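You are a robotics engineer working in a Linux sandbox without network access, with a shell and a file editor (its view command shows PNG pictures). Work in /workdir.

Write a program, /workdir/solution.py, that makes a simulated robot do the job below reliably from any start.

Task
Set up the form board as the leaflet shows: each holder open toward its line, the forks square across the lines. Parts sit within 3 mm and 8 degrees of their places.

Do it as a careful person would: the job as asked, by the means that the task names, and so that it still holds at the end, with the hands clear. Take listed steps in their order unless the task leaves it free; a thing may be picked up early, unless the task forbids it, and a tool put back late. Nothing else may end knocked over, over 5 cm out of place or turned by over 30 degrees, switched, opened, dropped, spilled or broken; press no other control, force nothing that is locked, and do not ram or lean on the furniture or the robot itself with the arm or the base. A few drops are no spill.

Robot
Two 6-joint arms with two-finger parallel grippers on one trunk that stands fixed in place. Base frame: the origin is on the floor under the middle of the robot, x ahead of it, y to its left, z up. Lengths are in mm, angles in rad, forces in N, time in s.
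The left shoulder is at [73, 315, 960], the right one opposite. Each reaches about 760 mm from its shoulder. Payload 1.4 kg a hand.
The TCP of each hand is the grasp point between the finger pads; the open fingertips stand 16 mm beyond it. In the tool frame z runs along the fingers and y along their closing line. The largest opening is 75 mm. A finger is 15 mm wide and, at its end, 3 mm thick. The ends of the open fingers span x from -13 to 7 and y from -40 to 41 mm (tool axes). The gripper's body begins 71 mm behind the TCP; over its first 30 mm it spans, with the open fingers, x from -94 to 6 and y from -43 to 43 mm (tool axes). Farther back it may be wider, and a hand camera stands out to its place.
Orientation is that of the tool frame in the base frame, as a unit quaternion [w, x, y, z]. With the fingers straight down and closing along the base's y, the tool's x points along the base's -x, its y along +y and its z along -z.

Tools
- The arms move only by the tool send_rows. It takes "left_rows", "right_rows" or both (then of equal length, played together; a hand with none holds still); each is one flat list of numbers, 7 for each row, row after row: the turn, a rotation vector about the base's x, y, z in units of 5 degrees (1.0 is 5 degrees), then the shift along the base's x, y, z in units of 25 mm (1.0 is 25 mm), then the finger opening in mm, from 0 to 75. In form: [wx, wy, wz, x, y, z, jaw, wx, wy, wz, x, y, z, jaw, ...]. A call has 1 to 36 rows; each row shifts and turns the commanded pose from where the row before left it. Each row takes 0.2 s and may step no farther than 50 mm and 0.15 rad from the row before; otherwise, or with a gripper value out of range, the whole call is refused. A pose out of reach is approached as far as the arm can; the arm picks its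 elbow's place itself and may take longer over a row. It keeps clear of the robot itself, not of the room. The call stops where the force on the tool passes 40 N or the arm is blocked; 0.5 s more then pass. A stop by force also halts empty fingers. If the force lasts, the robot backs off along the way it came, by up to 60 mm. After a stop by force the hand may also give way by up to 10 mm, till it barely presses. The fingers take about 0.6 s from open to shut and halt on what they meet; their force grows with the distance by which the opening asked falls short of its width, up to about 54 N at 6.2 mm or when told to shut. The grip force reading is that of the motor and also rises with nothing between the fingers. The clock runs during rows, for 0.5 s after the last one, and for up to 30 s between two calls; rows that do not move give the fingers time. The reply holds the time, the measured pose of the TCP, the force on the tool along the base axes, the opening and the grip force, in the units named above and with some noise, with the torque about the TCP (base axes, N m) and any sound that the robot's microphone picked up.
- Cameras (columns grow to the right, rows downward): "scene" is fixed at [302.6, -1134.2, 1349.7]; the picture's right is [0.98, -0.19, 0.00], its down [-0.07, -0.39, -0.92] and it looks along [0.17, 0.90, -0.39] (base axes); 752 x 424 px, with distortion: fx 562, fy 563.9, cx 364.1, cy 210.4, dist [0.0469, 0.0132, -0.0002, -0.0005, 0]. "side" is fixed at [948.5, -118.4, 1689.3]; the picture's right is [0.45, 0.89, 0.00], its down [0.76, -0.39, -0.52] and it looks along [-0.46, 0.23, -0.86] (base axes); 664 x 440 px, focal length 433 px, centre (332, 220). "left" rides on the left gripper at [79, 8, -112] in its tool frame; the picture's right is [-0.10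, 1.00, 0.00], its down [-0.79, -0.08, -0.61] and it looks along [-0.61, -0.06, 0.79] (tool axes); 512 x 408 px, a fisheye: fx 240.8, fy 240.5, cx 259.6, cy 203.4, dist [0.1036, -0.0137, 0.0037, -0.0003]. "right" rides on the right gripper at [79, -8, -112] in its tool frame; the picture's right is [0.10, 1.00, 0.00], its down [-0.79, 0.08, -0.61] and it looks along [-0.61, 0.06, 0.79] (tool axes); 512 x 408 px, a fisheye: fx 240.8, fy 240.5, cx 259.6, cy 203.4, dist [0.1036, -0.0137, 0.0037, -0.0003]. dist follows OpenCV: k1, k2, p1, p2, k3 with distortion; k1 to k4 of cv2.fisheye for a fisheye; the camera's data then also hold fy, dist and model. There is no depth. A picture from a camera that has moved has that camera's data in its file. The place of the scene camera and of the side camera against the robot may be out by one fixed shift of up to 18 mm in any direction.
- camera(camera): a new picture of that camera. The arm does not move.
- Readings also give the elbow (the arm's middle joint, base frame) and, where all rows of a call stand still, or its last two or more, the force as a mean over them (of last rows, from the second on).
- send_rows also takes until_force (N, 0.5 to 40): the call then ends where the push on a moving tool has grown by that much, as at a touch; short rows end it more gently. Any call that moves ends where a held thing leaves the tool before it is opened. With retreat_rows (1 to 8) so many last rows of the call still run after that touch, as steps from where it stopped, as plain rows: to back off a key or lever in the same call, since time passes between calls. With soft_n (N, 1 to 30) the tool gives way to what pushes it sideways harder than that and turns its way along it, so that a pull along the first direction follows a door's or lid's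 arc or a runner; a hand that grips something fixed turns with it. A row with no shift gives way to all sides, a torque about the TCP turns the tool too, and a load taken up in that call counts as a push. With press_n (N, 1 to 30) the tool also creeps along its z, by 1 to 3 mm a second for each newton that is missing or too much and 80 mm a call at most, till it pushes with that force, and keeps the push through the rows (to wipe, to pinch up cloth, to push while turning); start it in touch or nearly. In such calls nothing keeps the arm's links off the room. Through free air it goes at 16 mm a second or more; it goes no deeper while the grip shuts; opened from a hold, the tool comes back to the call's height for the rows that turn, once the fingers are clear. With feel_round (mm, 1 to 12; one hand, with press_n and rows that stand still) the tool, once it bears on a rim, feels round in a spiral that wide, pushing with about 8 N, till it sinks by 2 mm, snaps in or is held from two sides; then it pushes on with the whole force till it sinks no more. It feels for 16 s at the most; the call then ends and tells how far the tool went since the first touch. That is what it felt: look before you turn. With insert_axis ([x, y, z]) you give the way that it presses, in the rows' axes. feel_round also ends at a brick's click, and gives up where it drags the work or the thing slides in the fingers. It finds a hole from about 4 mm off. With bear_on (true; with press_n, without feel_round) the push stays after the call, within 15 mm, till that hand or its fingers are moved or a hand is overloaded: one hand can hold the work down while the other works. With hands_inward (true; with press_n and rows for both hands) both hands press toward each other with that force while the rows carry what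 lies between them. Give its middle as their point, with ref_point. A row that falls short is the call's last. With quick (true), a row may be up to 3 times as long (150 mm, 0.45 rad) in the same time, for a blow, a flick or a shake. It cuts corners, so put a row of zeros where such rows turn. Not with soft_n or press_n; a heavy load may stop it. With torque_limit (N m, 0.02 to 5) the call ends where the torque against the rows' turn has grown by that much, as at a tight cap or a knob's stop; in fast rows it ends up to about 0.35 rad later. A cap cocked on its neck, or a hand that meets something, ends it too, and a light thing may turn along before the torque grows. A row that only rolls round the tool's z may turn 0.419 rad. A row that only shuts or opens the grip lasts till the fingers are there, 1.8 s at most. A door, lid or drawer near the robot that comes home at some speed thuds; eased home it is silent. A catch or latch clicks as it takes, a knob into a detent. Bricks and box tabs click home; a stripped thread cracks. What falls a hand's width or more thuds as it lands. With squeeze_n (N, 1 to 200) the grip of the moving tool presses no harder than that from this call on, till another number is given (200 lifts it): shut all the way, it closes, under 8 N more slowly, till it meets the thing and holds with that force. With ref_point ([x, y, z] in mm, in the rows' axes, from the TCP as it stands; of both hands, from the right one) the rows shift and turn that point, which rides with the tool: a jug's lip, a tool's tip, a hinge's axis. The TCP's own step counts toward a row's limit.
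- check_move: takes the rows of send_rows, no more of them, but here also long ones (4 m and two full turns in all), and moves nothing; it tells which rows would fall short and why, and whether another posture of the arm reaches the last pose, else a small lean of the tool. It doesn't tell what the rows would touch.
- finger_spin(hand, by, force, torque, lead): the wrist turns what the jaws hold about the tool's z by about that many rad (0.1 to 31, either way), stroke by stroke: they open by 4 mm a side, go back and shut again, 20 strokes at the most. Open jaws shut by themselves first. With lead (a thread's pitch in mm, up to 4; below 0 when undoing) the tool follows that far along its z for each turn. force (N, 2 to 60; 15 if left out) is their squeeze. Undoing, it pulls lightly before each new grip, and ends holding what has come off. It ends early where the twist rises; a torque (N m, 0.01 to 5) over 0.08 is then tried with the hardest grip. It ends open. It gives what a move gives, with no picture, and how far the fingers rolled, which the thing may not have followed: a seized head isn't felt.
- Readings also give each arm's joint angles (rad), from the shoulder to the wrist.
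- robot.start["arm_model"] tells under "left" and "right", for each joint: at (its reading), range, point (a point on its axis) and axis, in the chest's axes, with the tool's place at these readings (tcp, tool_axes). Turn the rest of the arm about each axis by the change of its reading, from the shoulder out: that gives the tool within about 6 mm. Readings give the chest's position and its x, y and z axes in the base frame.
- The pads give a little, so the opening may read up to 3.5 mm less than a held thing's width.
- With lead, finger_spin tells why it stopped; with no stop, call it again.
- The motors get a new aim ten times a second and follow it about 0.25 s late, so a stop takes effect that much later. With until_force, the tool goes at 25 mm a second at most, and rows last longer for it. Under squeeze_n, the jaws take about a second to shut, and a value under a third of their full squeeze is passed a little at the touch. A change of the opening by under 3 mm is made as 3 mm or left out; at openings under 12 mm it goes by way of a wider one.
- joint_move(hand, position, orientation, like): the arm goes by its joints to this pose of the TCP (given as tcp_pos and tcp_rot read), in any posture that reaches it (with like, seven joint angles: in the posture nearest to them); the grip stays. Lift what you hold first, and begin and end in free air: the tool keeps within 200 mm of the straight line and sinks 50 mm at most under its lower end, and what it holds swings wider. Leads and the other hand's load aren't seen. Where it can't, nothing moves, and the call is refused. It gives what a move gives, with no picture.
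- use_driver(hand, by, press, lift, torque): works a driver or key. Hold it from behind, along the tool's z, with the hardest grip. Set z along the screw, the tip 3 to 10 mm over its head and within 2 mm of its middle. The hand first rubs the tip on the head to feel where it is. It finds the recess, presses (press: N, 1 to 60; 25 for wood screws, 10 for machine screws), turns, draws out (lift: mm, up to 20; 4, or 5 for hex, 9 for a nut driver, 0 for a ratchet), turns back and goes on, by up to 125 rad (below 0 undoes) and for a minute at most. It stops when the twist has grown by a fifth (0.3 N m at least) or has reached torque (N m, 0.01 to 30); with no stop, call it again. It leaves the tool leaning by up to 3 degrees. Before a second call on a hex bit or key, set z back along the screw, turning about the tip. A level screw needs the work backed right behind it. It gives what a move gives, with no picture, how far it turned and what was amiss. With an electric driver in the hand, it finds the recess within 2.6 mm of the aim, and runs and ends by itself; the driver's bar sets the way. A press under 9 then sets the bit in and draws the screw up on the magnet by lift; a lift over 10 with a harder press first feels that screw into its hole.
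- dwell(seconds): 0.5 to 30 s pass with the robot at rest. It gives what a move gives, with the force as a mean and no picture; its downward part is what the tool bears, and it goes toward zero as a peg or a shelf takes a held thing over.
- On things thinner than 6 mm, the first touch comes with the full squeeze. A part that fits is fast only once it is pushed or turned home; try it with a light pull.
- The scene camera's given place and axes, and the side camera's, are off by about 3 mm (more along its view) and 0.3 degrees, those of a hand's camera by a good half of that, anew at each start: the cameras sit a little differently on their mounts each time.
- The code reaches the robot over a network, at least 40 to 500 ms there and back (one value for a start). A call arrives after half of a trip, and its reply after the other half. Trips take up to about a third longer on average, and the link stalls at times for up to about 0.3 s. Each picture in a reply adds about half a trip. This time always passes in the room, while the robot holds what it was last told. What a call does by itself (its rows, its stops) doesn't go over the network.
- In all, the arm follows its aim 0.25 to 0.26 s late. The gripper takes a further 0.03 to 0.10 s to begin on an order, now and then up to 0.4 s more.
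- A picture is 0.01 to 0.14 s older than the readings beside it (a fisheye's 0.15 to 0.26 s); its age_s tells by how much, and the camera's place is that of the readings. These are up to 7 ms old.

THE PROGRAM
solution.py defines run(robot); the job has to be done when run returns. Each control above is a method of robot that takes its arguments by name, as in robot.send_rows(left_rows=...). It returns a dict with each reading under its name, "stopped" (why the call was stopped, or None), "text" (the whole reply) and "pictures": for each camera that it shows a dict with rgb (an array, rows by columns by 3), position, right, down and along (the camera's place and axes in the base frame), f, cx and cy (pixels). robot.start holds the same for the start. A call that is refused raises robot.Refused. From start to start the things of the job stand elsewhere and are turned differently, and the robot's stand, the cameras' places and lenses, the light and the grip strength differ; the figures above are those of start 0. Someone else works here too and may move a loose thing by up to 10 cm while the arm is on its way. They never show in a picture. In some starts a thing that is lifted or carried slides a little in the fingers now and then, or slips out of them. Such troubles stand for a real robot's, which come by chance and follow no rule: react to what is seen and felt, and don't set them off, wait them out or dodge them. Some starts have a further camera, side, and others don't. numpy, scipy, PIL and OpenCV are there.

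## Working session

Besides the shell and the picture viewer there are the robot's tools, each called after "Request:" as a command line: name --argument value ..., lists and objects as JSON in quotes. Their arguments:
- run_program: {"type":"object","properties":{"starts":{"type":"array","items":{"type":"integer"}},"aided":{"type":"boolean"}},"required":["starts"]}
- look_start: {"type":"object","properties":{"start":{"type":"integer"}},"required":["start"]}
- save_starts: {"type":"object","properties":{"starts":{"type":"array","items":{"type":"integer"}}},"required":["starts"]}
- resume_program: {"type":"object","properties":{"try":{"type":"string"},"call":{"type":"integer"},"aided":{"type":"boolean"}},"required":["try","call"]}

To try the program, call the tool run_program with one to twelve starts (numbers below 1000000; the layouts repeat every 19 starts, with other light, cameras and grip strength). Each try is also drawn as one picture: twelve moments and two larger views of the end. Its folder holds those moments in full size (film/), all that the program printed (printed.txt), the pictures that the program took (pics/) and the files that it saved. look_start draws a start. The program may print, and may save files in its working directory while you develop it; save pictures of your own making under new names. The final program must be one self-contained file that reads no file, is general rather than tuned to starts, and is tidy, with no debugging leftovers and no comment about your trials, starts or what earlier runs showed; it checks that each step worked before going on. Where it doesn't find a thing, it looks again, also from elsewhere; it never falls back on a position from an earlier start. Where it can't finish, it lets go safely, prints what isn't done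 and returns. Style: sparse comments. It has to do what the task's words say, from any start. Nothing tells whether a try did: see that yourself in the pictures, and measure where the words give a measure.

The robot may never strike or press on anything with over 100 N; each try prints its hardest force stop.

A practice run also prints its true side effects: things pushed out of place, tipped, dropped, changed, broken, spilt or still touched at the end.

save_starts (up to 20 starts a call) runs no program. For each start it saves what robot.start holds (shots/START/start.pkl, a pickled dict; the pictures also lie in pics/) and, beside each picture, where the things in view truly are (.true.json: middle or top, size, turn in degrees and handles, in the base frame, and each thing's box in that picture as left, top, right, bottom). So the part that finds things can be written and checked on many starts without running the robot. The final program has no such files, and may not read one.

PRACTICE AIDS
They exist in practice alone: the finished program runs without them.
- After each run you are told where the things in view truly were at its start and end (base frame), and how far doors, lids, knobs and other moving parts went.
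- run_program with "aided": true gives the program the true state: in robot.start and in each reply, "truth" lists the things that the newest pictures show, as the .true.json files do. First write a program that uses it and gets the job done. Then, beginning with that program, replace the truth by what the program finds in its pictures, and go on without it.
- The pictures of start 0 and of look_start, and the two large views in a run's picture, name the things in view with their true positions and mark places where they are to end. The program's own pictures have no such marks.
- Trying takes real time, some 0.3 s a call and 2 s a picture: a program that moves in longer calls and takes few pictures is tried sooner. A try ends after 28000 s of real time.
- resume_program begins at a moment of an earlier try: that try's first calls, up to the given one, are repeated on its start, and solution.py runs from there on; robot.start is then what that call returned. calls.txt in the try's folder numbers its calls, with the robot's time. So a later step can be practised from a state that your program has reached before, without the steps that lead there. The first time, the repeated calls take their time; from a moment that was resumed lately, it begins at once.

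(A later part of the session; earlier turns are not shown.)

```bash
cd /workdir && cat src/80_handling*
```

```text
# ---------------------------------------------------------------- the part in the fingers

def straightened(model, H, grasp):
    """A part's pose in the hand once the fingers have shut on it."""
    H = model.nearest(H, inv(grasp))
    H = moved_about(H, model.centre, np.r_[rotvec(align(H[:3, :3] @ grasp[:3, 1], (0, 1, 0))), 0, 0, 0])
    return shift((0, -carry(H, grasp[:3, 3])[1], 0)) @ H


# when a held part is looked at: how freely its pose follows the picture, and how much better a slid pose must match
LOOKS = {"gripped": (1.0, 0.25), "carried": (0.3, 0.2), "missed": (1.0, 0.04)}


def fit_in_hand(patch, H, freedom, resting, random):
    """A held part's pose if it has stayed near H and if it has slid, and how much better the second matches."""
    model, view = patch.model, patch.view
    tool, y = view.tool, np.array([0, 1.0, 0])
    sight = unit((carry(H, model.centre) - view.mount[:3, 3]) * (1, 0, 1))

    def spread(askew, *ways):
        return np.diag(np.square([askew, 1e-3, askew, 0.1, 0.8, 0.1])) + sum(np.outer(w, w) for w in ways)

    def shifts(along, across):
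        return np.r_[0, 0, 0, along * sight], np.r_[0, 0, 0, across * np.cross(sight, y)]

    def change(poses, start, covariance):
        steps = np.concatenate([rotvec(poses[..., :3, :3] @ start[:3, :3].T), carry(poses, model.centre) - carry(start, model.centre)], -1)
        return steps @ np.linalg.inv(np.linalg.cholesky(covariance)).T

    def refined(start, covariance):
        def pulls(T):
            tip = carry(T, -PIN_LENGTH * UP)
            rows = np.linalg.solve(np.linalg.cholesky(covariance), np.kron(np.eye(2), tool[:3, :3].T))
            touch = resting * np.r_[np.cross(tip - carry(T, model.centre), UP), UP, -0.7 - tip[2]]
            return np.vstack([np.c_[rows, -change(inv(tool) @ T, start, covariance)], touch])
        return inv(tool) @ polish([patch], tool @ start, np.diag(np.repeat([0.1, 5.0], 3) ** 2), pulls)[0]

    def best(seeds, covariance, steps, counts):
        def score(poses, coarse=0):
            return match([patch], tool @ poses, coarse) - 0.03 * np.log1p(norm(change(poses, H, covariance)) ** 2 / 2)
        found, values = climb(score, seeds, model.centre, np.array(steps), random, counts, 2)
        return found[0], values[0]

    pivot = np.r_[y, np.cross(y, carry(H, model.centre) - PAD_MIDDLE)]
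    sink = np.r_[0, 0, 0, tool[2, :3] * (1, 0, 1)]
    flips = H @ model.lookalikes
    flips = flips[np.abs(flips[:, 1, :3] @ H[1, :3]) > 0.9] if model.symmetry else flips
    slides = random.normal(size=(500, 3)) * random.uniform(0, 2, (500, 1)) * (0.3, 4, 1)
    slides = moved_about(H, carry(inv(H), PAD_MIDDLE), slides @ np.array([np.r_[y, 0, 0, 0], sink, np.r_[0, 0, 0, np.cross(y, sink[3:])]]))
    slid, gain = best(np.concatenate([flips, slides]), spread(0.02, 0.1 * pivot, 3 * sink, *shifts(0.8, 1.5)),
                      (0.015, 0.08, 0.015, 1.5, 0.6, 1.5), (40, 20, 10, 5, 3, 2, 2))
    gain -= best(np.tile(H, (4, 1, 1)), spread(0.015, 0.015 * pivot, *shifts(0.8, 1)), (0.015, 0.015, 0.015, 0.7, 0.8, 0.7), (4, 4, 3, 2, 2))[1]
    stayed = refined(H, spread(0.015, 0.015 * pivot, *shifts(0.8, 1.5)) * freedom ** 2)
    return stayed, refined(slid, spread(0.04, 0.04 * pivot, *shifts(1.0, 2))), gain


# ---------------------------------------------------------------- picking and placing

class Dropped(Exception):
    pass


# a try at a hole: how far aside along the camera's view, then the heights and radii of the circles on the way down
NARROW, WIDE = ((17, 9, 3, -4), (1, 3, 3, 0.5)), ((17, 8, 4, 0, -4, -4), (0, 2, 4, 6, 3, 0))
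TRIES = [(0, NARROW), (0, WIDE), (4, NARROW), (-4, NARROW), (8, WIDE), (-8, WIDE)]


class Handler(Planner):
    def above(self, arm, tool, way, jaw):
        """The lowest posture on the way up from a tool pose that is in free air."""
        q = arm.solve(shift(way * np.arange(25, 116, 10.0)[:, None]) @ tool)
        q = q[np.logical_and.accumulate(joint_room(q) > 0.005)]
        if not len(q):
            return arm.solve(tool)
        return q[np.minimum(self.room(arm, q, self.ground(), jaw, self.load(arm), arm.partner.home), 14).argmax()]

    def rise(self, arm, way):
        q = self.above(arm, arm.tool, way, arm.width)
        if np.isfinite(q).all():
            arm.glide(arm.links(q)[0])

    def opening_at(self, arm, tool, width, ground, picking):
        """The opening to use at a tool pose, or None if there is no room there or on the way down to it."""
        cost, opening = self.strain(arm, tool[None], np.array([width]), ground, picking, True)
        way = shift(way_up(tool) * np.arange(10, 61, 10.0)[:, None]) @ tool
        if np.isfinite(cost[0]) and ground.room(carry(way, np.vstack([finger_points(opening[0]), BODY_POINTS]))).min() > 0:
            return opening[0]
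        self.failed_poses.append((arm, tool))
        self.log('no room at tool pose', cost)  #dev

    def check_hold(self):
        if self.hold.arm.width < 4:
            raise Dropped

    def look_at_hold(self, when, resting=False):
        """Measures how the part lies in the fingers; resting, its pin stands on the board."""
        self.check_hold()
        arm, part, H = self.hold
        model, view = part.model, self.picture(arm)
        self.read_views([view])
        patch = Patch(view, carry(view.tool @ H, model.centre), model.reach + 20, part.colour, self.things())
        freedom, margin = LOOKS[when]
        stayed, slid, gain = fit_in_hand(patch, H, freedom, resting, self.random)
        self.hold = Hold(arm, part, slid if gain > margin else stayed)
        self.log_hold(view, patch, H, when, slid, gain)  #dev
        view.evidence.cover(view, model, view.tool @ self.hold.H)
        if view.sure:
            self.review(view)

    def fetch(self, step):
        """Grips the part and lifts it; nothing is held afterwards if the step has to be planned anew."""
        arm, part, model, planned = step.arm, step.part, step.part.model, step.part.T
        if not self.go(arm, self.above(arm, step.pick, way_up(step.pick), step.opening), step.opening):
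            self.log('no way to the pick')  #dev
            return self.failed_poses.append((arm, step.pick))
        self.look(arm)
        if part not in self.parts:
            return
        self.refit(part, search=part.fit.lead < CLEAR_LEAD)
        self.log_part('before pick', part)  #dev
        if np.any(np.greater(model.apart(part.T, planned), (10, 0.3))) or part not in self.loose():
            return
        tool = model.nearest(part.T, planned) @ inv(planned) @ step.pick
        opening = self.opening_at(arm, tool, span(model, inv(part.T) @ tool), self.ground(part), True)
        if opening is None:
            return
        way = way_up(tool)
        arm.glide(shift(way * max(way @ (arm.tool - tool)[:3, 3] - 10, 10)) @ tool, tool, jaw=opening, speed=70)
        arm.settle(tool, PAD_MIDDLE, 1.2, 2)
        H = straightened(model, inv(arm.tool) @ part.T, step.grasp)
        self.log('at grasp', untwist(inv(tool) @ arm.tool) * np.repeat([57.3, 1], 3), 'opening %.0f' % opening)  #dev
        arm.grip(0)
        grasps = grasps_of(model)
        width = grasps.widths[norm((grasps.tools - step.grasp).reshape(-1, 16)).argmin()]
        self.log('gripped', arm.width, 'of', width)  #dev
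        if not width - 5 < arm.width < width + {POST: 7, HOLDER: 0.4}.get(model, 2.5):
            part.failures += 1
            self.failed_poses.append((arm, tool))
            return self.release(arm, part, opening, False)
        self.hold, part.T = Hold(arm, part, H), None
        self.look_at_hold("gripped")
        self.rise(arm, UP)
        self.check_hold()

    def drag(self, part):
        """Draws a part that is too far off to be gripped well; False if there is no way to."""
        arm, tools = self.plan_drag(part) or (None, None)
        self.log('=== DRAG', part.colour, part.centre, arm and (tools[-1] - tools[0])[:3, 3], arm and tools[0, :3].ravel())  #dev
        part.drags += 1
        if arm is None or not self.go(arm, self.above(arm, tools[0], UP, 0), 0):
            return False
        arm.glide(shift(UP * 5) @ tools[0], speed=50)
        arm.settle(shift(UP * 5) @ tools[0], 15 * UP, 1.5, 2)
        arm.stroke(tools, 4.0)
        way = (carry(arm.tool, 15 * UP) - carry(tools[0], 15 * UP)) * (1, 1, 0)
        self.log('dragged', way, arm.force)  #dev
        part.T, part.since = shift(0.9 * way) @ part.T, next(self.numbers)
        self.rise(arm, UP)
        self.inspect([part])
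        return True

    def release(self, arm, part, opening, seated):
        """Opens the fingers, takes them off the part and looks at it."""
        arm.grip(opening)
        if arm.width < opening - 4:
            arm.grip(opening + 4)
        self.hold, part.since = None, next(self.numbers)
        self.rise(arm, way_up(arm.tool))
        self.look(arm)
        if part in self.parts:
            self.refit(part)
            self.log_part('released', part)  #dev
            if not seated or hole_of(part.model, part.T) is None or part.fit.value < 0.1:
                self.inspect([part])

    def tool_for(self, target):
        """The nearest tool pose that has the held part at the target."""
        arm, part, H = self.hold
        return part.model.nearest(target, arm.tool @ H) @ inv(H)

    def height(self):
        return (self.hold.arm.tool @ self.hold.H)[2, 3]

    def insert(self, target):
        """Lowers the pins into their holes in small circles, and tries again where they meet the board."""
        arm = self.hold.arm
        for aside, (heights, radii) in TRIES:
            first = self.tool_for(target)
            tool = shift(aside * unit((first[:3, :3] @ arm.given_mount[:3, 2]) * (1, 1, 0))) @ first
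            way = shift(UP * np.array(heights)[:, None]) @ tool
            arm.glide(shift(UP * max(self.height() - PIN_LENGTH - 12, 2)) @ way[0], way[0], speed=60)
            arm.settle(way[0], carry(self.hold.H, -PIN_LENGTH * UP), 1.5, 2)
            self.log('over', carry(arm.tool @ self.hold.H, -PIN_LENGTH * UP) - target[:3, 3])  #dev
            arm.wiggle(way, radii)
            self.log('down', carry(arm.tool @ self.hold.H, np.zeros(3)) - target[:3, 3], arm.force)  #dev
            if 3 < self.height() < 10.5:
                arm.wiggle(shift(-UP * np.array([[4], [10], [12], [4]])) @ first, (0, 3, 3, 0))
                self.log('pushed', carry(arm.tool @ self.hold.H, np.zeros(3)) - target[:3, 3], arm.force)  #dev
            self.check_hold()
            if self.height() > 4.5:
                self.look_at_hold("missed", resting=self.height() > 10.5)
            if self.height() < 6:
                return True
            arm.glide(shift(UP * (PIN_LENGTH + 8 - self.height())) @ arm.tool, speed=40, free=False)
            if angle(self.tool_for(target)[:3, 2], first[:3, 2]) > 0.12:
                return None
        return False

    def set_down(self, target):
        """Puts the held part at the target. True: done; None: to be planned anew; False: the pins would not go in."""
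        arm, part, H = self.hold
        model, seat = part.model, hole_of(part.model, target) is not None
        cost, tools, _ = self.options(arm, model, target, inv(H)[None], self.ground(), False)
        if not np.isfinite(cost[0]) or not self.go(arm, self.above(arm, tools[0], UP, arm.width), 0):
            self.log('no way to the place', cost)  #dev
            return self.failed_poses.extend((arm, T @ inv(H)) for T in (spins(model, target) if model.symmetry else tools @ H))
        self.look_at_hold("carried")
        tool = self.tool_for(target)
        opening = self.opening_at(arm, tool, span(model, inv(self.hold.H)), self.ground(), False)
        if opening is None or not self.is_free(model, target, self.ground(), 1.5) or angle(tool[:3, 2], tools[0, :3, 2]) > 0.25:
            return None
        if seat:
            done = self.insert(target)
            if not done:
                self.rise(arm, UP)
                return done
        else:
            arm.glide(shift(UP * 15) @ tool, shift(UP * 5) @ tool, speed=60)
            arm.glide(shift(-UP * 2.5) @ tool, speed=25, free=False)
        self.check_hold()
        part.T = target
        self.release(arm, part, opening, seat)
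        return True

    def anywhere(self):
        """A pose in which the held part just touches free ground, however it is turned."""
        arm, part, H = self.hold
        T = arm.links(self.postures(arm, 900))[0] @ H
        P = carry(T, part.model.few_points)
        T = shift(-UP * (P[..., 2] - self.station.top(P)).min(1)[:, None]) @ T
        T = T[(np.abs(T[:, :3, 3]) < (120, 470, 70)).all(1) & ((self.station.top(T[:, :3, 3]) < -10) | (part.model is not NEST))]
        cost = self.strain(arm, T @ inv(H), np.full(len(T), span(part.model, inv(H))), self.ground(), False)[0]
        room = self.ground().room(T[:, None, :3, 3] * (1, 1, 0) + 40 * SIGHTS[::8] * (1, 1, 0) + 12 * UP).min(1, initial=9)
        order = np.argsort(cost - 0.3 * room)
        return next((T[k] for k in order if np.isfinite(cost[k]) and self.is_free(part.model, T[k], self.ground(), 12)), None)

    def deliver(self, target, goal):
        """Gets the held part out of the hand: at the target, else on its way to the goal, else anywhere."""
        part = self.hold.part
        for attempt in range(9):
            if attempt or target is None:
                step = self.plan([part], goal, self.hold) if attempt < 5 and goal is not None else None
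                target = step.target if step else self.anywhere()
                self.log('replanned', None if target is None else target[:3, 3], step and step.cost)  #dev
            done = None if target is None else self.set_down(target)
            if done:
                part.relays += target is not goal
                return
            if done is False:
                part.failures += 1
                goal = None
        self.let_go()

    def let_go(self):
        """Lowers the held part onto what is below it and opens the fingers."""
        arm, part, H = self.hold
        P = carry(arm.tool, np.vstack([self.load(arm), finger_points(arm.width), BODY_POINTS]))
        arm.glide(shift(-UP * np.clip((P[:, 2] - self.ground().top(P)).min(), 0, 250)) @ arm.tool, speed=50, free=False)
        part.T = arm.tool @ H
        self.release(arm, part, arm.width + 14, False)
```

```bash
cd /workdir && cat src/90_job* src/60_workplace*
```

```text
# ---------------------------------------------------------------- the job

class Job(Handler):
    def open_places(self):
        return [(colour, T) for colour, T in PLACES if not any(sits(p, colour, T) for p in self.parts)]

    def clearing(self, spots, keep):
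        """A step that takes a loose part away from the spots."""
        def gap(T):
            return norm((T[:3, 3] - spots)[:, :2]).min()

        for part in sorted((p for p in self.loose() if p not in keep and gap(p.T) < 110), key=lambda p: gap(p.T))[:3]:
            ground = self.ground(part)
            picks = self.picks(part, ground)
            steps = [step._replace(cost=step.cost + extra + moves) for T, extra, moves in self.waysides(part, ground, 60)
                     if gap(T) > 120 for step in [self.best_step(part, picks, T, ground)] if np.isfinite(step.cost)]
            if steps:
                return min(steps, key=lambda s: s.cost)

    def advance(self, colour, goal):
        """Makes one move towards filling a place; False if none is found."""
        if not self.loose(colour):
            self.search(colour)
            return bool(self.loose(colour))
        self.inspect([p for p in self.loose(colour) if p.fit.views < 2])
        parts = self.loose(colour)
        if not parts:
            return True
        easy = any(self.graspable(p.model, p.T, (0,) if p.drags or p.failures else (0, 0.2)) for p in parts)
        if not easy and any(p.drags < 6 and self.drag(p) for p in parts):
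            return True
        step = self.plan(parts, goal)
        if step is None:
            hemmed = [p.centre for p in parts if self.picks(p, self.station)]
            if not any(self.is_free(p.model, goal, self.ground(p), 1.5) for p in parts):
                step = self.clearing([goal[:3, 3]], [])
            elif hemmed:
                step = self.clearing([goal[:3, 3]] + hemmed, parts)
            goal = None
        self.log_step(colour, goal, step)  #dev
        if step is None:
            self.failed_poses = []
            self.inspect(parts)
            return False
        self.fetch(step)
        if self.hold:
            self.deliver(step.target, goal)
        return True

    def recover(self, goal):
        """Gets back into free air after a stop or a drop."""
        if self.hold and self.hold.arm.width < 4:
            self.forget(self.hold.part, self.hold.arm.tool[:3, 3], next(self.numbers))
            self.hold = None
        for arm in self.arms:
            if not arm.parked:
                self.rise(arm, UP)
                if not self.hold:
                    self.look(arm)
        if self.hold:
            self.look_at_hold("missed")
            self.deliver(None, goal)

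    def guarded(self, action, *arguments, goal=None):
        """Does something; after a stop or a drop it recovers and returns None."""
        for attempt in range(6):
            try:
                return self.recover(goal if attempt == 1 else None) if attempt else action(*arguments)
            except (Stopped, Dropped, np.linalg.LinAlgError) as trouble:
                self.log('TROUBLE', attempt, repr(trouble))  #dev
                reason = trouble
        raise Unfinished(f"the arm did not get free: {reason}")

    def fill(self, colour, goal):
        idle, self.failed_poses = 0, []
        for _ in range(14):
            if idle >= 2 or any(sits(p, colour, goal) for p in self.parts):
                break
            idle += self.guarded(self.advance, colour, goal, goal=goal) is False

    def work(self):
        self.find_board()
        self.guarded(self.survey, self.bench_points(), 1.1, 6)
        self.take_stock()
        self.log_stock()  #dev
        for colour in STOCK:
            if self.missing(colour) > 0:
                self.guarded(self.search, colour)
        self.guarded(self.inspect, [p for p in self.parts if p.fit.lead < CLEAR_LEAD])
        for _ in range(3):
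            for colour, goal in sorted(self.open_places(), key=lambda p: (list(STOCK).index(p[0]), -p[1][0, 3])):
                self.fill(colour, goal)
            self.guarded(self.inspect, [p for p in self.parts if BOARD.distance(p.centre * (1, 1, 0)) <= 0])
            self.log_stock()  #dev
            if not self.open_places():
                break

    def stow(self):
        if self.hold:
            self.let_go()
        for arm in self.busiest_first():
            self.park(arm)

    def finish(self):
        for _ in range(3):
            self.guarded(self.stow)


def run(robot):
    job = Job(robot)
    for stage in (job.work, job.finish):
        try:
            stage()
        except Exception as reason:
            job.log(__import__('traceback').format_exc())  #dev
            print("Stopped early:", repr(reason))
    for colour, T in job.open_places():
        print(f"Not done: the {colour} {MODELS[colour].kind} at ({T[0, 3]:.0f}, {T[1, 3]:.0f}) on the board")

# ---------------------------------------------------------------- getting about and looking

class Unfinished(Exception):
    pass


class Workplace:
    """The arms and what is known of the bench."""

    def __init__(self, robot):
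        self.robot = robot
        self.arms = [Arm(robot, "right"), Arm(robot, "left")]
        self.arms[0].partner, self.arms[1].partner = self.arms[::-1]
        self.parts, self.views, self.failed_poses, self.leaflet, self.hold = [], [], [], None, None
        self.solids, self.station, self.grounds = [], None, {}
        self.random, self.numbers = np.random.default_rng(1), itertools.count()

    def set_station(self):
        arm = self.arms[0]
        self.solids = [BENCH] + STATION + [SHOULDER_PLATE.moved(arm.root(arm.x) @ shift(-arm.root_in_base))]
        self.solids += [] if self.leaflet is None else [LEAFLET.moved(self.leaflet)]
        self.station = Ground([([s], np.eye(4)) for s in self.solids])
        self.grounds = {}

    def things(self, without=None):
        return [(p.model, p.T) for p in self.parts if p is not without and p.T is not None]

    def ground(self, without=None):
        things = self.things(without)
        key = b"".join(T.tobytes() for _, T in things)
        if key not in self.grounds:
            self.grounds = dict(list(self.grounds.items())[-1:])
            self.grounds[key] = Ground([(m.solids, T) for m, T in things], self.station)
        return self.grounds[key]

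    def room(self, arm, q, ground, jaw, load=None, other=None):
        """The least room that the arm has in postures q, with a load given as points in the tool's frame."""
        tool, links = arm.links(q)
        near = finger_points(jaw) if load is None else np.vstack([finger_points(jaw), load])
        room = np.minimum(ground.room(carry(tool, near)).min(-1), ground.room(carry(tool, BODY_POINTS)).min(-1) - 4)
        room = np.min([room, ground.link_room(links[..., 5:, :]).min(-1), arm.own_room(q)], axis=0)
        bulk = arm.bulk(q)
        if self.leaflet is None:
            room = np.minimum(room, LEAFLET_ZONE.distance(bulk).min(-1) - 45)
        there = arm.partner.bulk(arm.partner.q if other is None else other)
        return np.minimum(room, norm(bulk[..., None, :] - there).min((-1, -2)) - 105)

    def postures(self, arm, count, heights=(95, 230)):
        """Random postures with the hand over the bench, fingers roughly down."""
        u = self.random.uniform
        n = 6 * count
        yaw, reach = u(-1.5, 1.5, n), np.sqrt(u(140 ** 2, 560 ** 2, n))
        R = rot(UP * yaw[:, None]) @ rot(np.c_[u(-0.5, 0.5, n), u(-0.8, 0.35, n), np.zeros(n)])
        R = R @ rot(UP * u(-1.8, 1.8, (n, 1))) @ FINGERS_DOWN
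        p = arm.root(arm.x)[:3, 3] * (1, 1, 0) + np.c_[reach * np.cos(yaw), reach * np.sin(yaw), u(*heights, n)]
        q = arm.solve(pose(R, p), rough=True)
        return q[(joint_room(q) > 0.12) & (p[:, 0] > (-150 if self.hold else -260))][:count]

    def load(self, arm):
        if self.hold and self.hold.arm is arm:
            return carry(self.hold.H, self.hold.part.model.few_points)

    def route(self, arm, goal, jaw, widening):
        """Postures that lead to the goal through free air, or None. Away from the ends the room has to widen."""
        ground, load, jaw = self.ground(), self.load(arm), max(jaw, arm.width)
        ends = np.array([arm.q, goal])
        tools, need = arm.links(ends)[0], self.room(arm, ends, ground, jaw, load) - 1

        def free(q):
            from_ends = norm(arm.links(q)[0][:, None, :3, 3] - tools[:, :3, 3])
            return self.room(arm, q, ground, jaw, load) >= np.minimum((need + widening * from_ends).min(1), 14)

        @functools.cache
        def passable(a, b):
            q = np.linspace(nodes[a], nodes[b], int(np.abs(nodes[b] - nodes[a]).max() / 0.025) + 2)
            return free(q[::6]).all() and free(q).all()

        nodes = ends
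        if passable(0, 1):
            return [goal]
        slants = np.vstack([[UP] * 3, unit(self.random.normal(size=(45, 3)) * (1, 1, 0) + UP)])
        lifted = arm.solve(shift(slants * np.resize([30, 70, 120], (48, 1)))[:, None] @ tools, rough=True)
        near = ends + self.random.normal(size=(60, 2, 6)) * (0.2, 0.3, 0.3, 0.3, 0.3, 0.3)
        via = np.vstack([*lifted, *near, self.postures(arm, 150, (110, 300))])
        via = via[joint_room(via) > 0.03]
        nodes = np.vstack([ends, via[free(via)]])
        length = 0.25 + norm((nodes[:, None] - nodes) * (1, 1, 1, 0.6, 0.5, 0.3)) ** 1.2
        for _ in range(500):
            onward, path = dijkstra(length, indices=1, return_predecessors=True)[1], [0]
            while onward[path[-1]] >= 0:
                path.append(onward[path[-1]])
            blocked = next((leg for leg in zip(path, path[1:]) if not passable(*leg)), None)
            if blocked is None:
                return list(nodes[path[1:]]) or None
            length[blocked] = length[blocked[::-1]] = np.inf

    def move(self, arm, goal, jaw):
        """Takes an arm to a posture; whether it got there."""
        for widening in (0.1, 0.05, 0.02, 0.02) if np.isfinite(goal).all() else ():
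            stops = self.route(arm, goal, jaw, widening)
            if stops:
                with contextlib.suppress(OutOfReach):
                    arm.travel(stops, jaw=jaw)
                if arm.is_at(goal):
                    return True
        return False

    def go(self, arm, goal, jaw):
        self.park(arm.partner)
        return self.move(arm, goal, jaw)

    def park(self, arm):
        if not arm.parked and not self.move(arm, arm.home, arm.jaw):
            raise Stopped(f"the {arm.name} arm has no free way back")

    def busiest_first(self):
        return sorted(self.arms, key=lambda arm: -np.abs(arm.q - arm.home).max())

    def picture(self, arm, reply=None):
        view = arm.look(self.things(), self.hold and (self.hold.part.model, self.hold.H), reply)
        view.balls, view.number = arm.partner.bulk(arm.partner.q), next(self.numbers)
        self.log_view(view)  #dev
        if view.sure and not self.hold:
            self.views = self.views[-44:] + [view]
        return view

    def find_board(self):
        """Finds the board in a start picture, or else from postures high over the bench."""
        tries = [(arm, None) for arm in self.arms]
        tries += [(arm, (r, yaw)) for arm in self.arms for r in (300, 380) for yaw in (0.8, 0.4, 1.1)]
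        for arm, where in tries:
            if where:
                arm.partner.travel([arm.partner.home])
                R = rot(-UP * arm.side * where[1])
                arm.travel([inverse(arm.side, pose(R @ rot((0, -0.2, 0)) @ FINGERS_DOWN, R @ (where[0], 0, 20)))])
            if self.picture(arm, None if where else self.robot.start).placed:
                arm.partner.adopt(arm)
                return self.set_station()
        raise Unfinished("the board was not found")
```

```bash
cd /workdir && cat src/40_arm* src/45_ground*
```

```text
# ---------------------------------------------------------------- an arm and its calibration

BOARD_GUESS = np.array([460.0, -30, 760])
# joint offsets, sag per N m, play against the last way, play with the load, wind-up, root pose, camera mount
CALIBRATION_MEAN = np.r_[np.zeros(6), np.array([0, 0.6, 0.7, 4.5, 4, 0, -2.6, -0.3, -0.3, -0.7, -0.7, -0.7,
                                                0, 0, 0, 1.7, 1.7, 1.7]) * 1e-3, [-0.08] * 6, np.zeros(12)]
CALIBRATION_SPREAD = np.r_[np.array([15, 15, 15, 45, 45, 45, 0.01, 0.3, 0.5, 2, 2, 2] + [0.6] * 12) * 1e-3, [0.03] * 6,
                           0.008, 0.015, 0.3, 200, 200, 15, [0.003] * 3, [1.7] * 3]
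POSE_NOISE = np.array([1.5e-3] * 3 + [0.3] * 3)
PLAY = 0.005
STIFFNESS = np.array([80, 80, 80, 10, 10, 10]) * 1e3
# how far a joint's aim leads it by friction, by friction per N m and per N m of load
LEAD_MEAN = np.array([[4.2, 3.5, 3.5, 6.0, 8.5, 7.8], [0, 1.05, 0.9, 1, 1, 0], [0, -0.3, 0, 0, 0, 0]]) * 1e-3
LEAD_SPREAD = np.repeat([1.5, 0.25, 0.3], 6) * 1e-3
LEAD_NOISE = np.array([1.5, 3, 2.5, 3, 2, 2.5]) * 1e-3
COMMAND_SPREAD = np.r_[[0.005] * 3, [2.0] * 3, np.zeros(18)]
LINK_BLEND = np.array([np.maximum(1 - np.abs(np.arange(6) - t), 0) for t in np.r_[1:3.1:0.2, 3.5, 4]])
UPPER_ARM_BLEND = np.array([np.maximum(1 - np.abs(np.arange(6) - t), 0) for t in np.r_[0, 1:2.1:0.2]])
HAND_BALLS = np.array([(0, 0, -20), (-60, 0, -80), (-15, 0, -80), (-44, 0, -125), (70, 0, -120.0)])


class Stopped(Exception):
    pass


class OutOfReach(Stopped):
    pass


class Arm:
    def __init__(self, robot, name):
        self.robot, self.name, self.side = robot, name, SIDE[name]
        self.root_in_base = np.asarray(robot.start["chest position"], float).round() + (60, 300 * self.side, 0)
        self.x, self.covariance = CALIBRATION_MEAN.copy(), np.diag(CALIBRATION_SPREAD ** 2)
        self.root_guess = shift(self.root_in_base - BOARD_GUESS)
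        self.fixes, self.whites, self.barred, self.way, self.q = [], [], [], np.zeros(6), None
        self.home = inverse(self.side, pose(rot(UP * 0.9 * self.side) @ rot((0, -0.25, 0)) @ FINGERS_DOWN, (200, 260 * self.side, 40)))
        self.leads, self.lead_covariance = LEAD_MEAN.copy(), np.diag(np.r_[np.zeros(6), LEAD_SPREAD] ** 2)
        self.read(robot.start)
        self.start_over(self.q)
        self.jaw, self.partner = min(self.width, 75.0), None
        picture = self.picture(robot.start)
        self.lens = Lens(picture)
        self.given_mount = inv(self.sent) @ self.given_camera(picture)
        self.open_view = cv2.erode(self.lens.hand_depth(self.given_mount, 75), np.ones((25, 25))) > 1e3

    def picture(self, reply=None):
        if reply is None or self.name not in reply["pictures"]:
            reply = self.robot.camera(camera=self.name)
        return reply["pictures"][self.name]

    def given_camera(self, picture):
        R = Rotation.from_matrix(np.array([picture[k] for k in ("right", "down", "along")]).T).as_matrix()
        return pose(R, picture["position"] - self.root_in_base)

    def read(self, reply):
        q = np.delete(np.asarray(reply[self.name + "_joint angles"], float), 2)
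        if self.q is not None:
            self.way = np.clip(self.way + 2 * (q - self.q) / PLAY, -1, 1)
        self.q, self.width = q, reply[self.name + "_gripper_width"]
        self.force = np.asarray(reply[self.name + "_contact_force"], float)  #dev

    def start_over(self, aim):
        """Reckons the robot's commanded pose anew, from these joint aims."""
        self.aim, self.sent = aim, forward(self.side, aim)[0]
        self.lead_covariance[:6] = self.lead_covariance[:, :6] = 0
        self.lead_covariance += np.diag(COMMAND_SPREAD ** 2)

    # ---- where the hand truly is

    def joint_error(self, x, torque, way=0, lag=0):
        return (x[..., :6] + x[..., 6:12] * torque + x[..., 12:18] * way + x[..., 18:24] * np.tanh(torque / 0.05)
                + x[..., 24:30] * lag)

    def root(self, x):
        return self.root_guess @ twist(x[..., 30:36])

    def mount(self, x):
        return self.given_mount @ twist(x[..., 36:42])

    def tool_at(self, x, q, torque, way, lag):
        return self.root(x) @ forward(self.side, q + self.joint_error(x, torque, way, lag))[0]

    @property
    def state(self):
        return self.q, gravity_torque(self.side, self.q), self.way.copy(), self.aim - self.q

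    @property
    def tool(self):
        return self.tool_at(self.x, *self.state)

    def links(self, q):
        """Tool poses and points along the arm, in the board's frame, for joint readings q."""
        tool, joints, axes = forward(self.side, q + self.joint_error(self.x, gravity_torque(self.side, q)))
        wrist_motor = joints[..., 4:5, :] + 50 * self.side * axes[..., 4:5, :]
        points = np.concatenate([LINK_BLEND @ joints, wrist_motor], -2)
        return self.root(self.x) @ tool, carry(self.root(self.x), points)

    def bulk(self, q):
        """Middles of balls of about 50 mm radius that cover the arm and its hand."""
        tool, points = self.links(q)
        return np.concatenate([points, carry(tool, HAND_BALLS)], -2)

    def own_room(self, q):
        """How far the hand is from the upper arm and the trunk, and the posture from those the robot has turned down."""
        tool, joints, _ = forward(self.side, q)
        hand, upper_arm = carry(tool, HAND_BALLS), UPPER_ARM_BLEND @ joints
        rooms = [norm(hand[..., None, :] - upper_arm[..., None, :, :]).min((-1, -2)) - 110,
                 norm((hand + self.root_in_base)[..., :2]).min(-1) - 165]
        return np.min(rooms + [100 * np.abs(q - barred).max(-1) - 4 for barred in self.barred], axis=0)

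    def solve(self, T, rough=False):
        """The joint readings at which the tool truly is at T."""
        q = inverse(self.side, inv(self.root(self.x)) @ T) - self.x[:6]
        return q if rough else q + self.x[:6] - self.joint_error(self.x, gravity_torque(self.side, q))

    def cameras(self, states):
        """Camera poses for the states, under the calibration and under each of its nudges."""
        x = (self.x + np.vstack([np.zeros(len(self.x)), np.diag(CALIBRATION_SPREAD * NUDGE)]))[:, None]
        return self.tool_at(x, *map(np.array, zip(*states))) @ self.mount(x)

    def expected_camera(self, state):
        cameras = self.cameras([state])[:, 0]
        J = untwist(inv(cameras[0]) @ cameras[1:]).T / NUDGE / CALIBRATION_SPREAD
        return cameras[0], J @ self.covariance @ J.T + np.diag((1.5 * POSE_NOISE) ** 2)

    def adopt(self, other):
        """Takes the board's place from the other arm as a first guess."""
        self.root_guess = other.root(other.x) @ shift(self.root_in_base - other.root_in_base)

    def calibrate(self, rounds=2):
        states, fixes = zip(*self.fixes)
        noise = np.ones((len(fixes), 1, 1)) * POSE_NOISE
        noise[-1] *= 0.5
        A, b, at = (np.array([getattr(f, k) for f in fixes]) for k in ("A", "b", "at"))
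        whiten = np.linalg.inv(np.linalg.cholesky(np.eye(6) + A * noise ** 2 @ np.swapaxes(A, 1, 2)))
        for k in range(rounds):
            miss = (whiten @ (A @ untwist(inv(at) @ self.cameras(states))[..., None] - b[..., None]))[..., 0]
            w = 1 / np.sqrt(1 + (miss[0] ** 2).sum(-1, keepdims=True) / 20) if k else 1.0
            J, r = ((miss[1:] - miss[0]) * w).reshape(len(self.x), -1).T / NUDGE, (miss[0] * w).ravel()
            covariance = np.linalg.inv(J.T @ J + np.eye(len(self.x)))
            pull = J.T @ r + (self.x - CALIBRATION_MEAN) / CALIBRATION_SPREAD
            self.x = self.x - covariance @ pull * CALIBRATION_SPREAD
        self.covariance = covariance * np.outer(CALIBRATION_SPREAD, CALIBRATION_SPREAD)

    def look(self, things=(), held=None, reply=None):
        """Takes a picture, places it by the board's marks and improves the calibration with it."""
        state = self.state
        T, covariance = self.expected_camera(state)
        view = View(self.picture(reply), self.lens, self.mount(self.x), T, self.width)
        things = list(things) + ([(held[0], view.tool @ held[1])] if held else [])
        unsure = np.sqrt(np.trace(covariance[:3, :3])) > 0.015
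        fix = view.register(T, covariance, things)
        if fix.share < 0.6 and (unsure or fix.expected > 20):
            others = [view.register(T, covariance * 9, things, guess, 7) for guess in view.board_guesses(T)]
            fix = max([fix] + [f for f in others if f.marks > 14 and f.share > 0.55], key=lambda f: f.marks)
        view.placed = fix.share > 0.5 and fix.marks > (30 if unsure else 3)
        view.sure, view.arm, view.state, view.covariance = view.placed or not unsure, self, state, covariance
        if view.placed:
            view.T, view.covariance = fix.T, fix.covariance
            if fix.marks > 25:
                self.whites.append(view.board_white())
            self.fixes.append((state, fix))
            self.calibrate(6 if unsure else 2)
            view.mount = self.mount(self.x)
        return view

    def replace(self, view, things):
        """Places an earlier picture anew, with the calibration as it is now."""
        view.T, view.covariance = self.expected_camera(view.state)
        fix = view.register(view.T, view.covariance, things)
        if fix.share > 0.5 and fix.marks > 3:
            view.T, view.covariance = fix.T, fix.covariance

    # ---- moving

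    def lead_terms(self, q, way):
        torque = gravity_torque(self.side, q)
        return np.stack(np.broadcast_arrays(way, way * np.abs(torque), torque), -2)

    def lead(self, q, way):
        return (self.lead_terms(q, way) * self.leads).sum(-2)

    def learn_lead(self, way):
        """Learns the friction, and how far the robot's commanded pose has drifted from the one reckoned here."""
        tool, points, axes = forward(self.side, self.aim)
        drift = np.linalg.pinv(np.c_[axes @ tool[:3, :3], np.cross(axes, tool[:3, 3] - points)].T)
        A = np.hstack([drift] + [np.diag(term) for term in self.lead_terms(self.q, way)])[way != 0]
        miss = (self.aim - self.q - self.lead(self.q, way))[way != 0]
        P = self.lead_covariance + np.diag((0.04 * COMMAND_SPREAD) ** 2)
        expected = A @ P @ A.T + np.diag(LEAD_NOISE[way != 0] ** 2)
        gain = P @ A.T @ np.linalg.inv(expected * np.maximum(np.diag(miss ** 2 / np.diag(expected) / 4), 1))
        step, self.lead_covariance = gain @ miss, P - gain @ A @ P
        self.leads += step[6:].reshape(3, 6)
        self.aim = self.aim - drift @ step[:6]
        self.sent = pose(self.sent[:3, :3] @ rot(-step[:3]), self.sent[:3, 3] - step[3:6])

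    def rows_for(self, aims):
        """Rows through joint aims, in steps that rounding does not change; each with its aim and the pose it leaves."""
        sent = self.sent
        for aim, T in zip(aims, forward(self.side, np.asarray(aims))[0]):
            w, d = rotvec(T[:3, :3] @ sent[:3, :3].T), T[:3, 3] - sent[:3, 3]
            n = int(max(norm(w) / 0.148, norm(d) / 49)) + 1
            w, d = (w / n / rad(5)).round(3), (d / n).round(1)
            for _ in range(n):
                sent = pose(rot(w * rad(5)) @ sent[:3, :3], sent[:3, 3] + d)
                yield [*w, *(d / 25), self.jaw], aim, sent

    def send(self, aims, jaw=None):
        """Sends joint aims, one each 0.2 s; longer moves are checked first."""
        self.jaw = self.jaw if jaw is None else float(np.clip(jaw, 0, 75))
        steps = list(self.rows_for(aims))
        for i in range(0, len(steps), 36):
            rows, aims, poses = zip(*steps[i:i + 36])
            order = {self.name + "_rows": np.ravel(rows).tolist()}
            short = len(steps) > 6 and re.search(r"fall short: row (\d+)", self.robot.check_move(**order)["text"])
            if short:
                self.barred = self.barred[-20:] + [aims[int(short[1]) - 1]]
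                self.robot.log('BARRED', self.name, short[0], self.barred[-1])  #dev
                raise OutOfReach("a move would fall short")
            reply = self.robot.send_rows(**order)
            self.aim, self.sent = aims[-1], poses[-1]
            self.read(reply)
            if reply["stopped"]:
                self.partner.read(reply)
                for arm in (self, self.partner):
                    arm.start_over(arm.q)
                raise Stopped(reply["stopped"])
            if "out of reach" in reply["text"]:
                self.start_over(self.q + self.lead(self.q, self.way))
                raise OutOfReach("a move fell short")

    def follow(self, path, jaw=None, free=True):
        """Takes the joints along a path of readings, leading each one by its friction."""
        steps = np.diff(np.vstack([self.q, path]), axis=0)
        middle = self.lead(self.q, 0.0)
        ways = [np.clip((self.aim - self.q - middle) / (self.lead(self.q, 1.0) - middle), -1, 1)]
        for step in steps:
            ways.append(np.clip(np.where(ways[-1] * step > 0, ways[-1], 0) + step / 0.0015, -1, 1))
        aims = list(path + self.lead(path, np.array(ways[1:])))
        self.send(aims + aims[-1:], jaw)
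        last = steps[-4:].sum(0)
        self.way = np.where(np.abs(last) > PLAY, np.sign(last), self.way)
        if free:
            self.learn_lead(np.where((np.abs(last) > 0.012) & (ways[-1] == np.sign(last)), ways[-1], 0))

    def settle(self, T, point=(0, 0, 0), within=0.8, tries=3):
        """Nudges the joints till a point of the tool is where it would be at pose T."""
        for _ in range(tries):
            miss = carry(self.tool, point) - carry(T, point)
            if norm(miss * (1, 1, 0.6)) < within:
                break
            goal = self.solve(T) - self.joint_error(self.x, 0, self.way) + self.x[:6]
            way = np.sign(goal - self.q) * (np.abs(goal - self.q) > np.array([1.2, 1.2, 1.5, 2.5, 2.5, 6]) * 1e-3)
            still = (self.aim + self.q + self.lead(self.q, 0.0)) / 2
            self.send([np.where(way, goal + self.lead(goal, 0.9 * way), still)] * 2)
        return norm(carry(self.tool, point) - carry(T, point))

    def grip(self, jaw):
        """Moves the fingers alone, with the joints' aims eased so that the hand stays."""
        self.send([(self.aim + self.q + self.lead(self.q, 0.0)) / 2] * 5, jaw)

    def paced(self, path, speed):
        """Resamples a dense joint path into rows that start and end softly; speed in mm/s."""
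        tools = forward(self.side, path)[0]
        steps = np.maximum(norm(np.diff(tools[:, :3, 3], axis=0)), 330 * norm(untwist(inv(tools[:-1]) @ tools[1:])[:, :3]))
        s = np.r_[0, np.cumsum(steps + 1e-6)]
        ramp = np.minimum(0.2 * speed, 2.0 * 1.7 ** np.arange(200))
        n = 1
        while True:
            pace = np.minimum(np.minimum(0.2 * speed, 3 * ramp[:n]), ramp[:n][::-1])
            if pace.sum() >= s[-1] or n == len(ramp):
                break
            n += 1
        return np.stack([np.interp(np.cumsum(pace) * s[-1] / pace.sum(), s, q) for q in path.T], 1)

    def is_at(self, q, leeway=1):
        miss = untwist(inv(forward(self.side, q)[0]) @ forward(self.side, self.q)[0])
        return norm(miss[:3]) < 0.06 * leeway and norm(miss[3:]) < 15 * leeway

    @property
    def parked(self):
        return self.is_at(self.home, 2)

    def travel(self, stops, speed=230, **options):
        """Goes through joint postures in free air."""
        stops = [self.q] + list(stops)
        self.follow(np.vstack([self.paced(np.linspace(a, b, 30), speed) for a, b in zip(stops, stops[1:])]), **options)
        if not self.is_at(stops[-1]):
            self.robot.log('ASTRAY', self.name, self.q - stops[-1])  #dev
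            self.start_over(self.q + self.lead(self.q, self.way))

    def glide(self, *poses, speed=80, **options):
        """Goes straight through tool poses."""
        poses = [self.links(self.q)[0]] + list(poses)
        dense = self.solve(np.array([blend(a, b, t) for a, b in zip(poses[:-1], poses[1:]) for t in np.linspace(0, 1, 12)]))
        dense = dense[np.isfinite(dense).all(1)]
        self.follow(self.paced(np.vstack([self.q, np.clip(dense, Q_LOW + 0.02, Q_HIGH - 0.02)]), speed), **options)

    def stroke(self, poses, force):
        """Draws the fingertips through tool poses, pressing down with about this force, till they slip off."""
        tip, drift = 15 * UP, np.zeros(3)
        for T, push in [(poses[0], force / 2)] + [(T, force) for T in poses]:
            q = self.solve(shift(-drift) @ T)
            tool, points, axes = forward(self.side, q)
            q = q + self.lead(q, 0.0) - push * np.cross(axes, carry(tool, tip) - points)[:, 2] / STIFFNESS
            if not np.isfinite(q).all():
                break
            self.send(np.linspace(self.aim, q, 5)[1:])
            miss = carry(self.tool, tip) - carry(T, tip)
            if miss[2] < -7:
                break
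            drift = np.clip(drift + miss * (0.5, 0.5, 0), -18, 18)

    def wiggle(self, poses, radii, rows=8):
        """Goes through tool poses, one for each level circle that it runs on the way."""
        t = np.arange(1, rows * (len(poses) - 1) + 1) / rows
        circle = np.interp(t, np.arange(len(radii)), radii)[:, None] * np.c_[np.cos(2 * PI * t), np.sin(2 * PI * t), 0 * t]
        along = [blend(poses[k], poses[k + 1], s - k) for s, k in zip(t, np.ceil(t - 1e-9).astype(int) - 1)]
        self.follow(self.solve(shift(circle) @ np.array(along)), free=False)

# ---------------------------------------------------------------- room to move

class Ground:
    """A height map of solids and parts, widened in steps so that it tells how much room a point has."""
    LOW, CELL, SHAPE = np.array([-420.0, -760]), 1.5, np.array([620, 1014])
    STEPS = np.array([0, 1, 2, 3, 5, 8, 12, 17])
    LINK_ROOM = 45.0

    def __init__(self, things, base=None):
        self.height = np.full(self.SHAPE, -200, np.float32) if base is None else base.height.copy()
        down, high = unit((1e-6, 2e-6, -1)), 400.0
        for solids, T in things:
            corners = carry(T, np.vstack([s.vertices for s in solids]))
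            (i0, j0), (i1, j1) = self.cell(corners.min(0)), self.cell(corners.max(0)) + 1
            P = np.full((i1 - i0, j1 - j0, 3), high)
            P[..., :2] = self.LOW + self.CELL * np.moveaxis(np.mgrid[i0:i1, j0:j1], 0, -1)
            top = high - depth(solids, carry(inv(T), P), down @ T[:3, :3])
            self.height[i0:i1, j0:j1] = np.maximum(self.height[i0:i1, j0:j1], top)

    def cell(self, P):
        return np.clip((P[..., :2] - self.LOW) / self.CELL + 0.5, 0, self.SHAPE - 1).astype(np.int32)

    def index(self, P):
        cell = self.cell(P)
        return cell[..., 0] * self.SHAPE[1] + cell[..., 1]

    def widened(self):
        maps = [self.height]
        for r in list(np.diff(self.STEPS)) + [int(self.LINK_ROOM / self.CELL) - self.STEPS[-1]]:
            x, y = np.mgrid[-r:r + 1, -r:r + 1]
            maps.append(cv2.dilate(maps[-1], (np.hypot(x, y) < r + 0.45).astype(np.uint8)))
        return np.stack(maps[:-1], -1).reshape(-1, len(self.STEPS)), maps[-2].ravel(), maps[-1].ravel()

    def top(self, P):
        return self.height.ravel()[self.index(P)]

    def room(self, P):
        """About how far each point is from everything, up to 25 mm."""
        tops, widest, _ = self.widened
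        k, z, reach = self.index(P), P[..., 2], self.STEPS * self.CELL
        room = np.full(z.shape, reach[-1])
        near = z - widest[k] < reach[-1]
        room[near] = np.minimum(z[near, None] - tops[k[near]], reach).max(1)
        return room

    def link_room(self, P):
        return P[..., 2] - self.widened[2][self.index(P)] - self.LINK_ROOM + 10

    def in_sight(self, P, rays):
        """Whether the ways from the points along the rays are open."""
        ways = [P + rays * d for d in (10, 20, 32, 48, 70, 100, 140, 190)]
        return np.all([W[..., 2] > self.top(W) for W in ways], axis=0)
```

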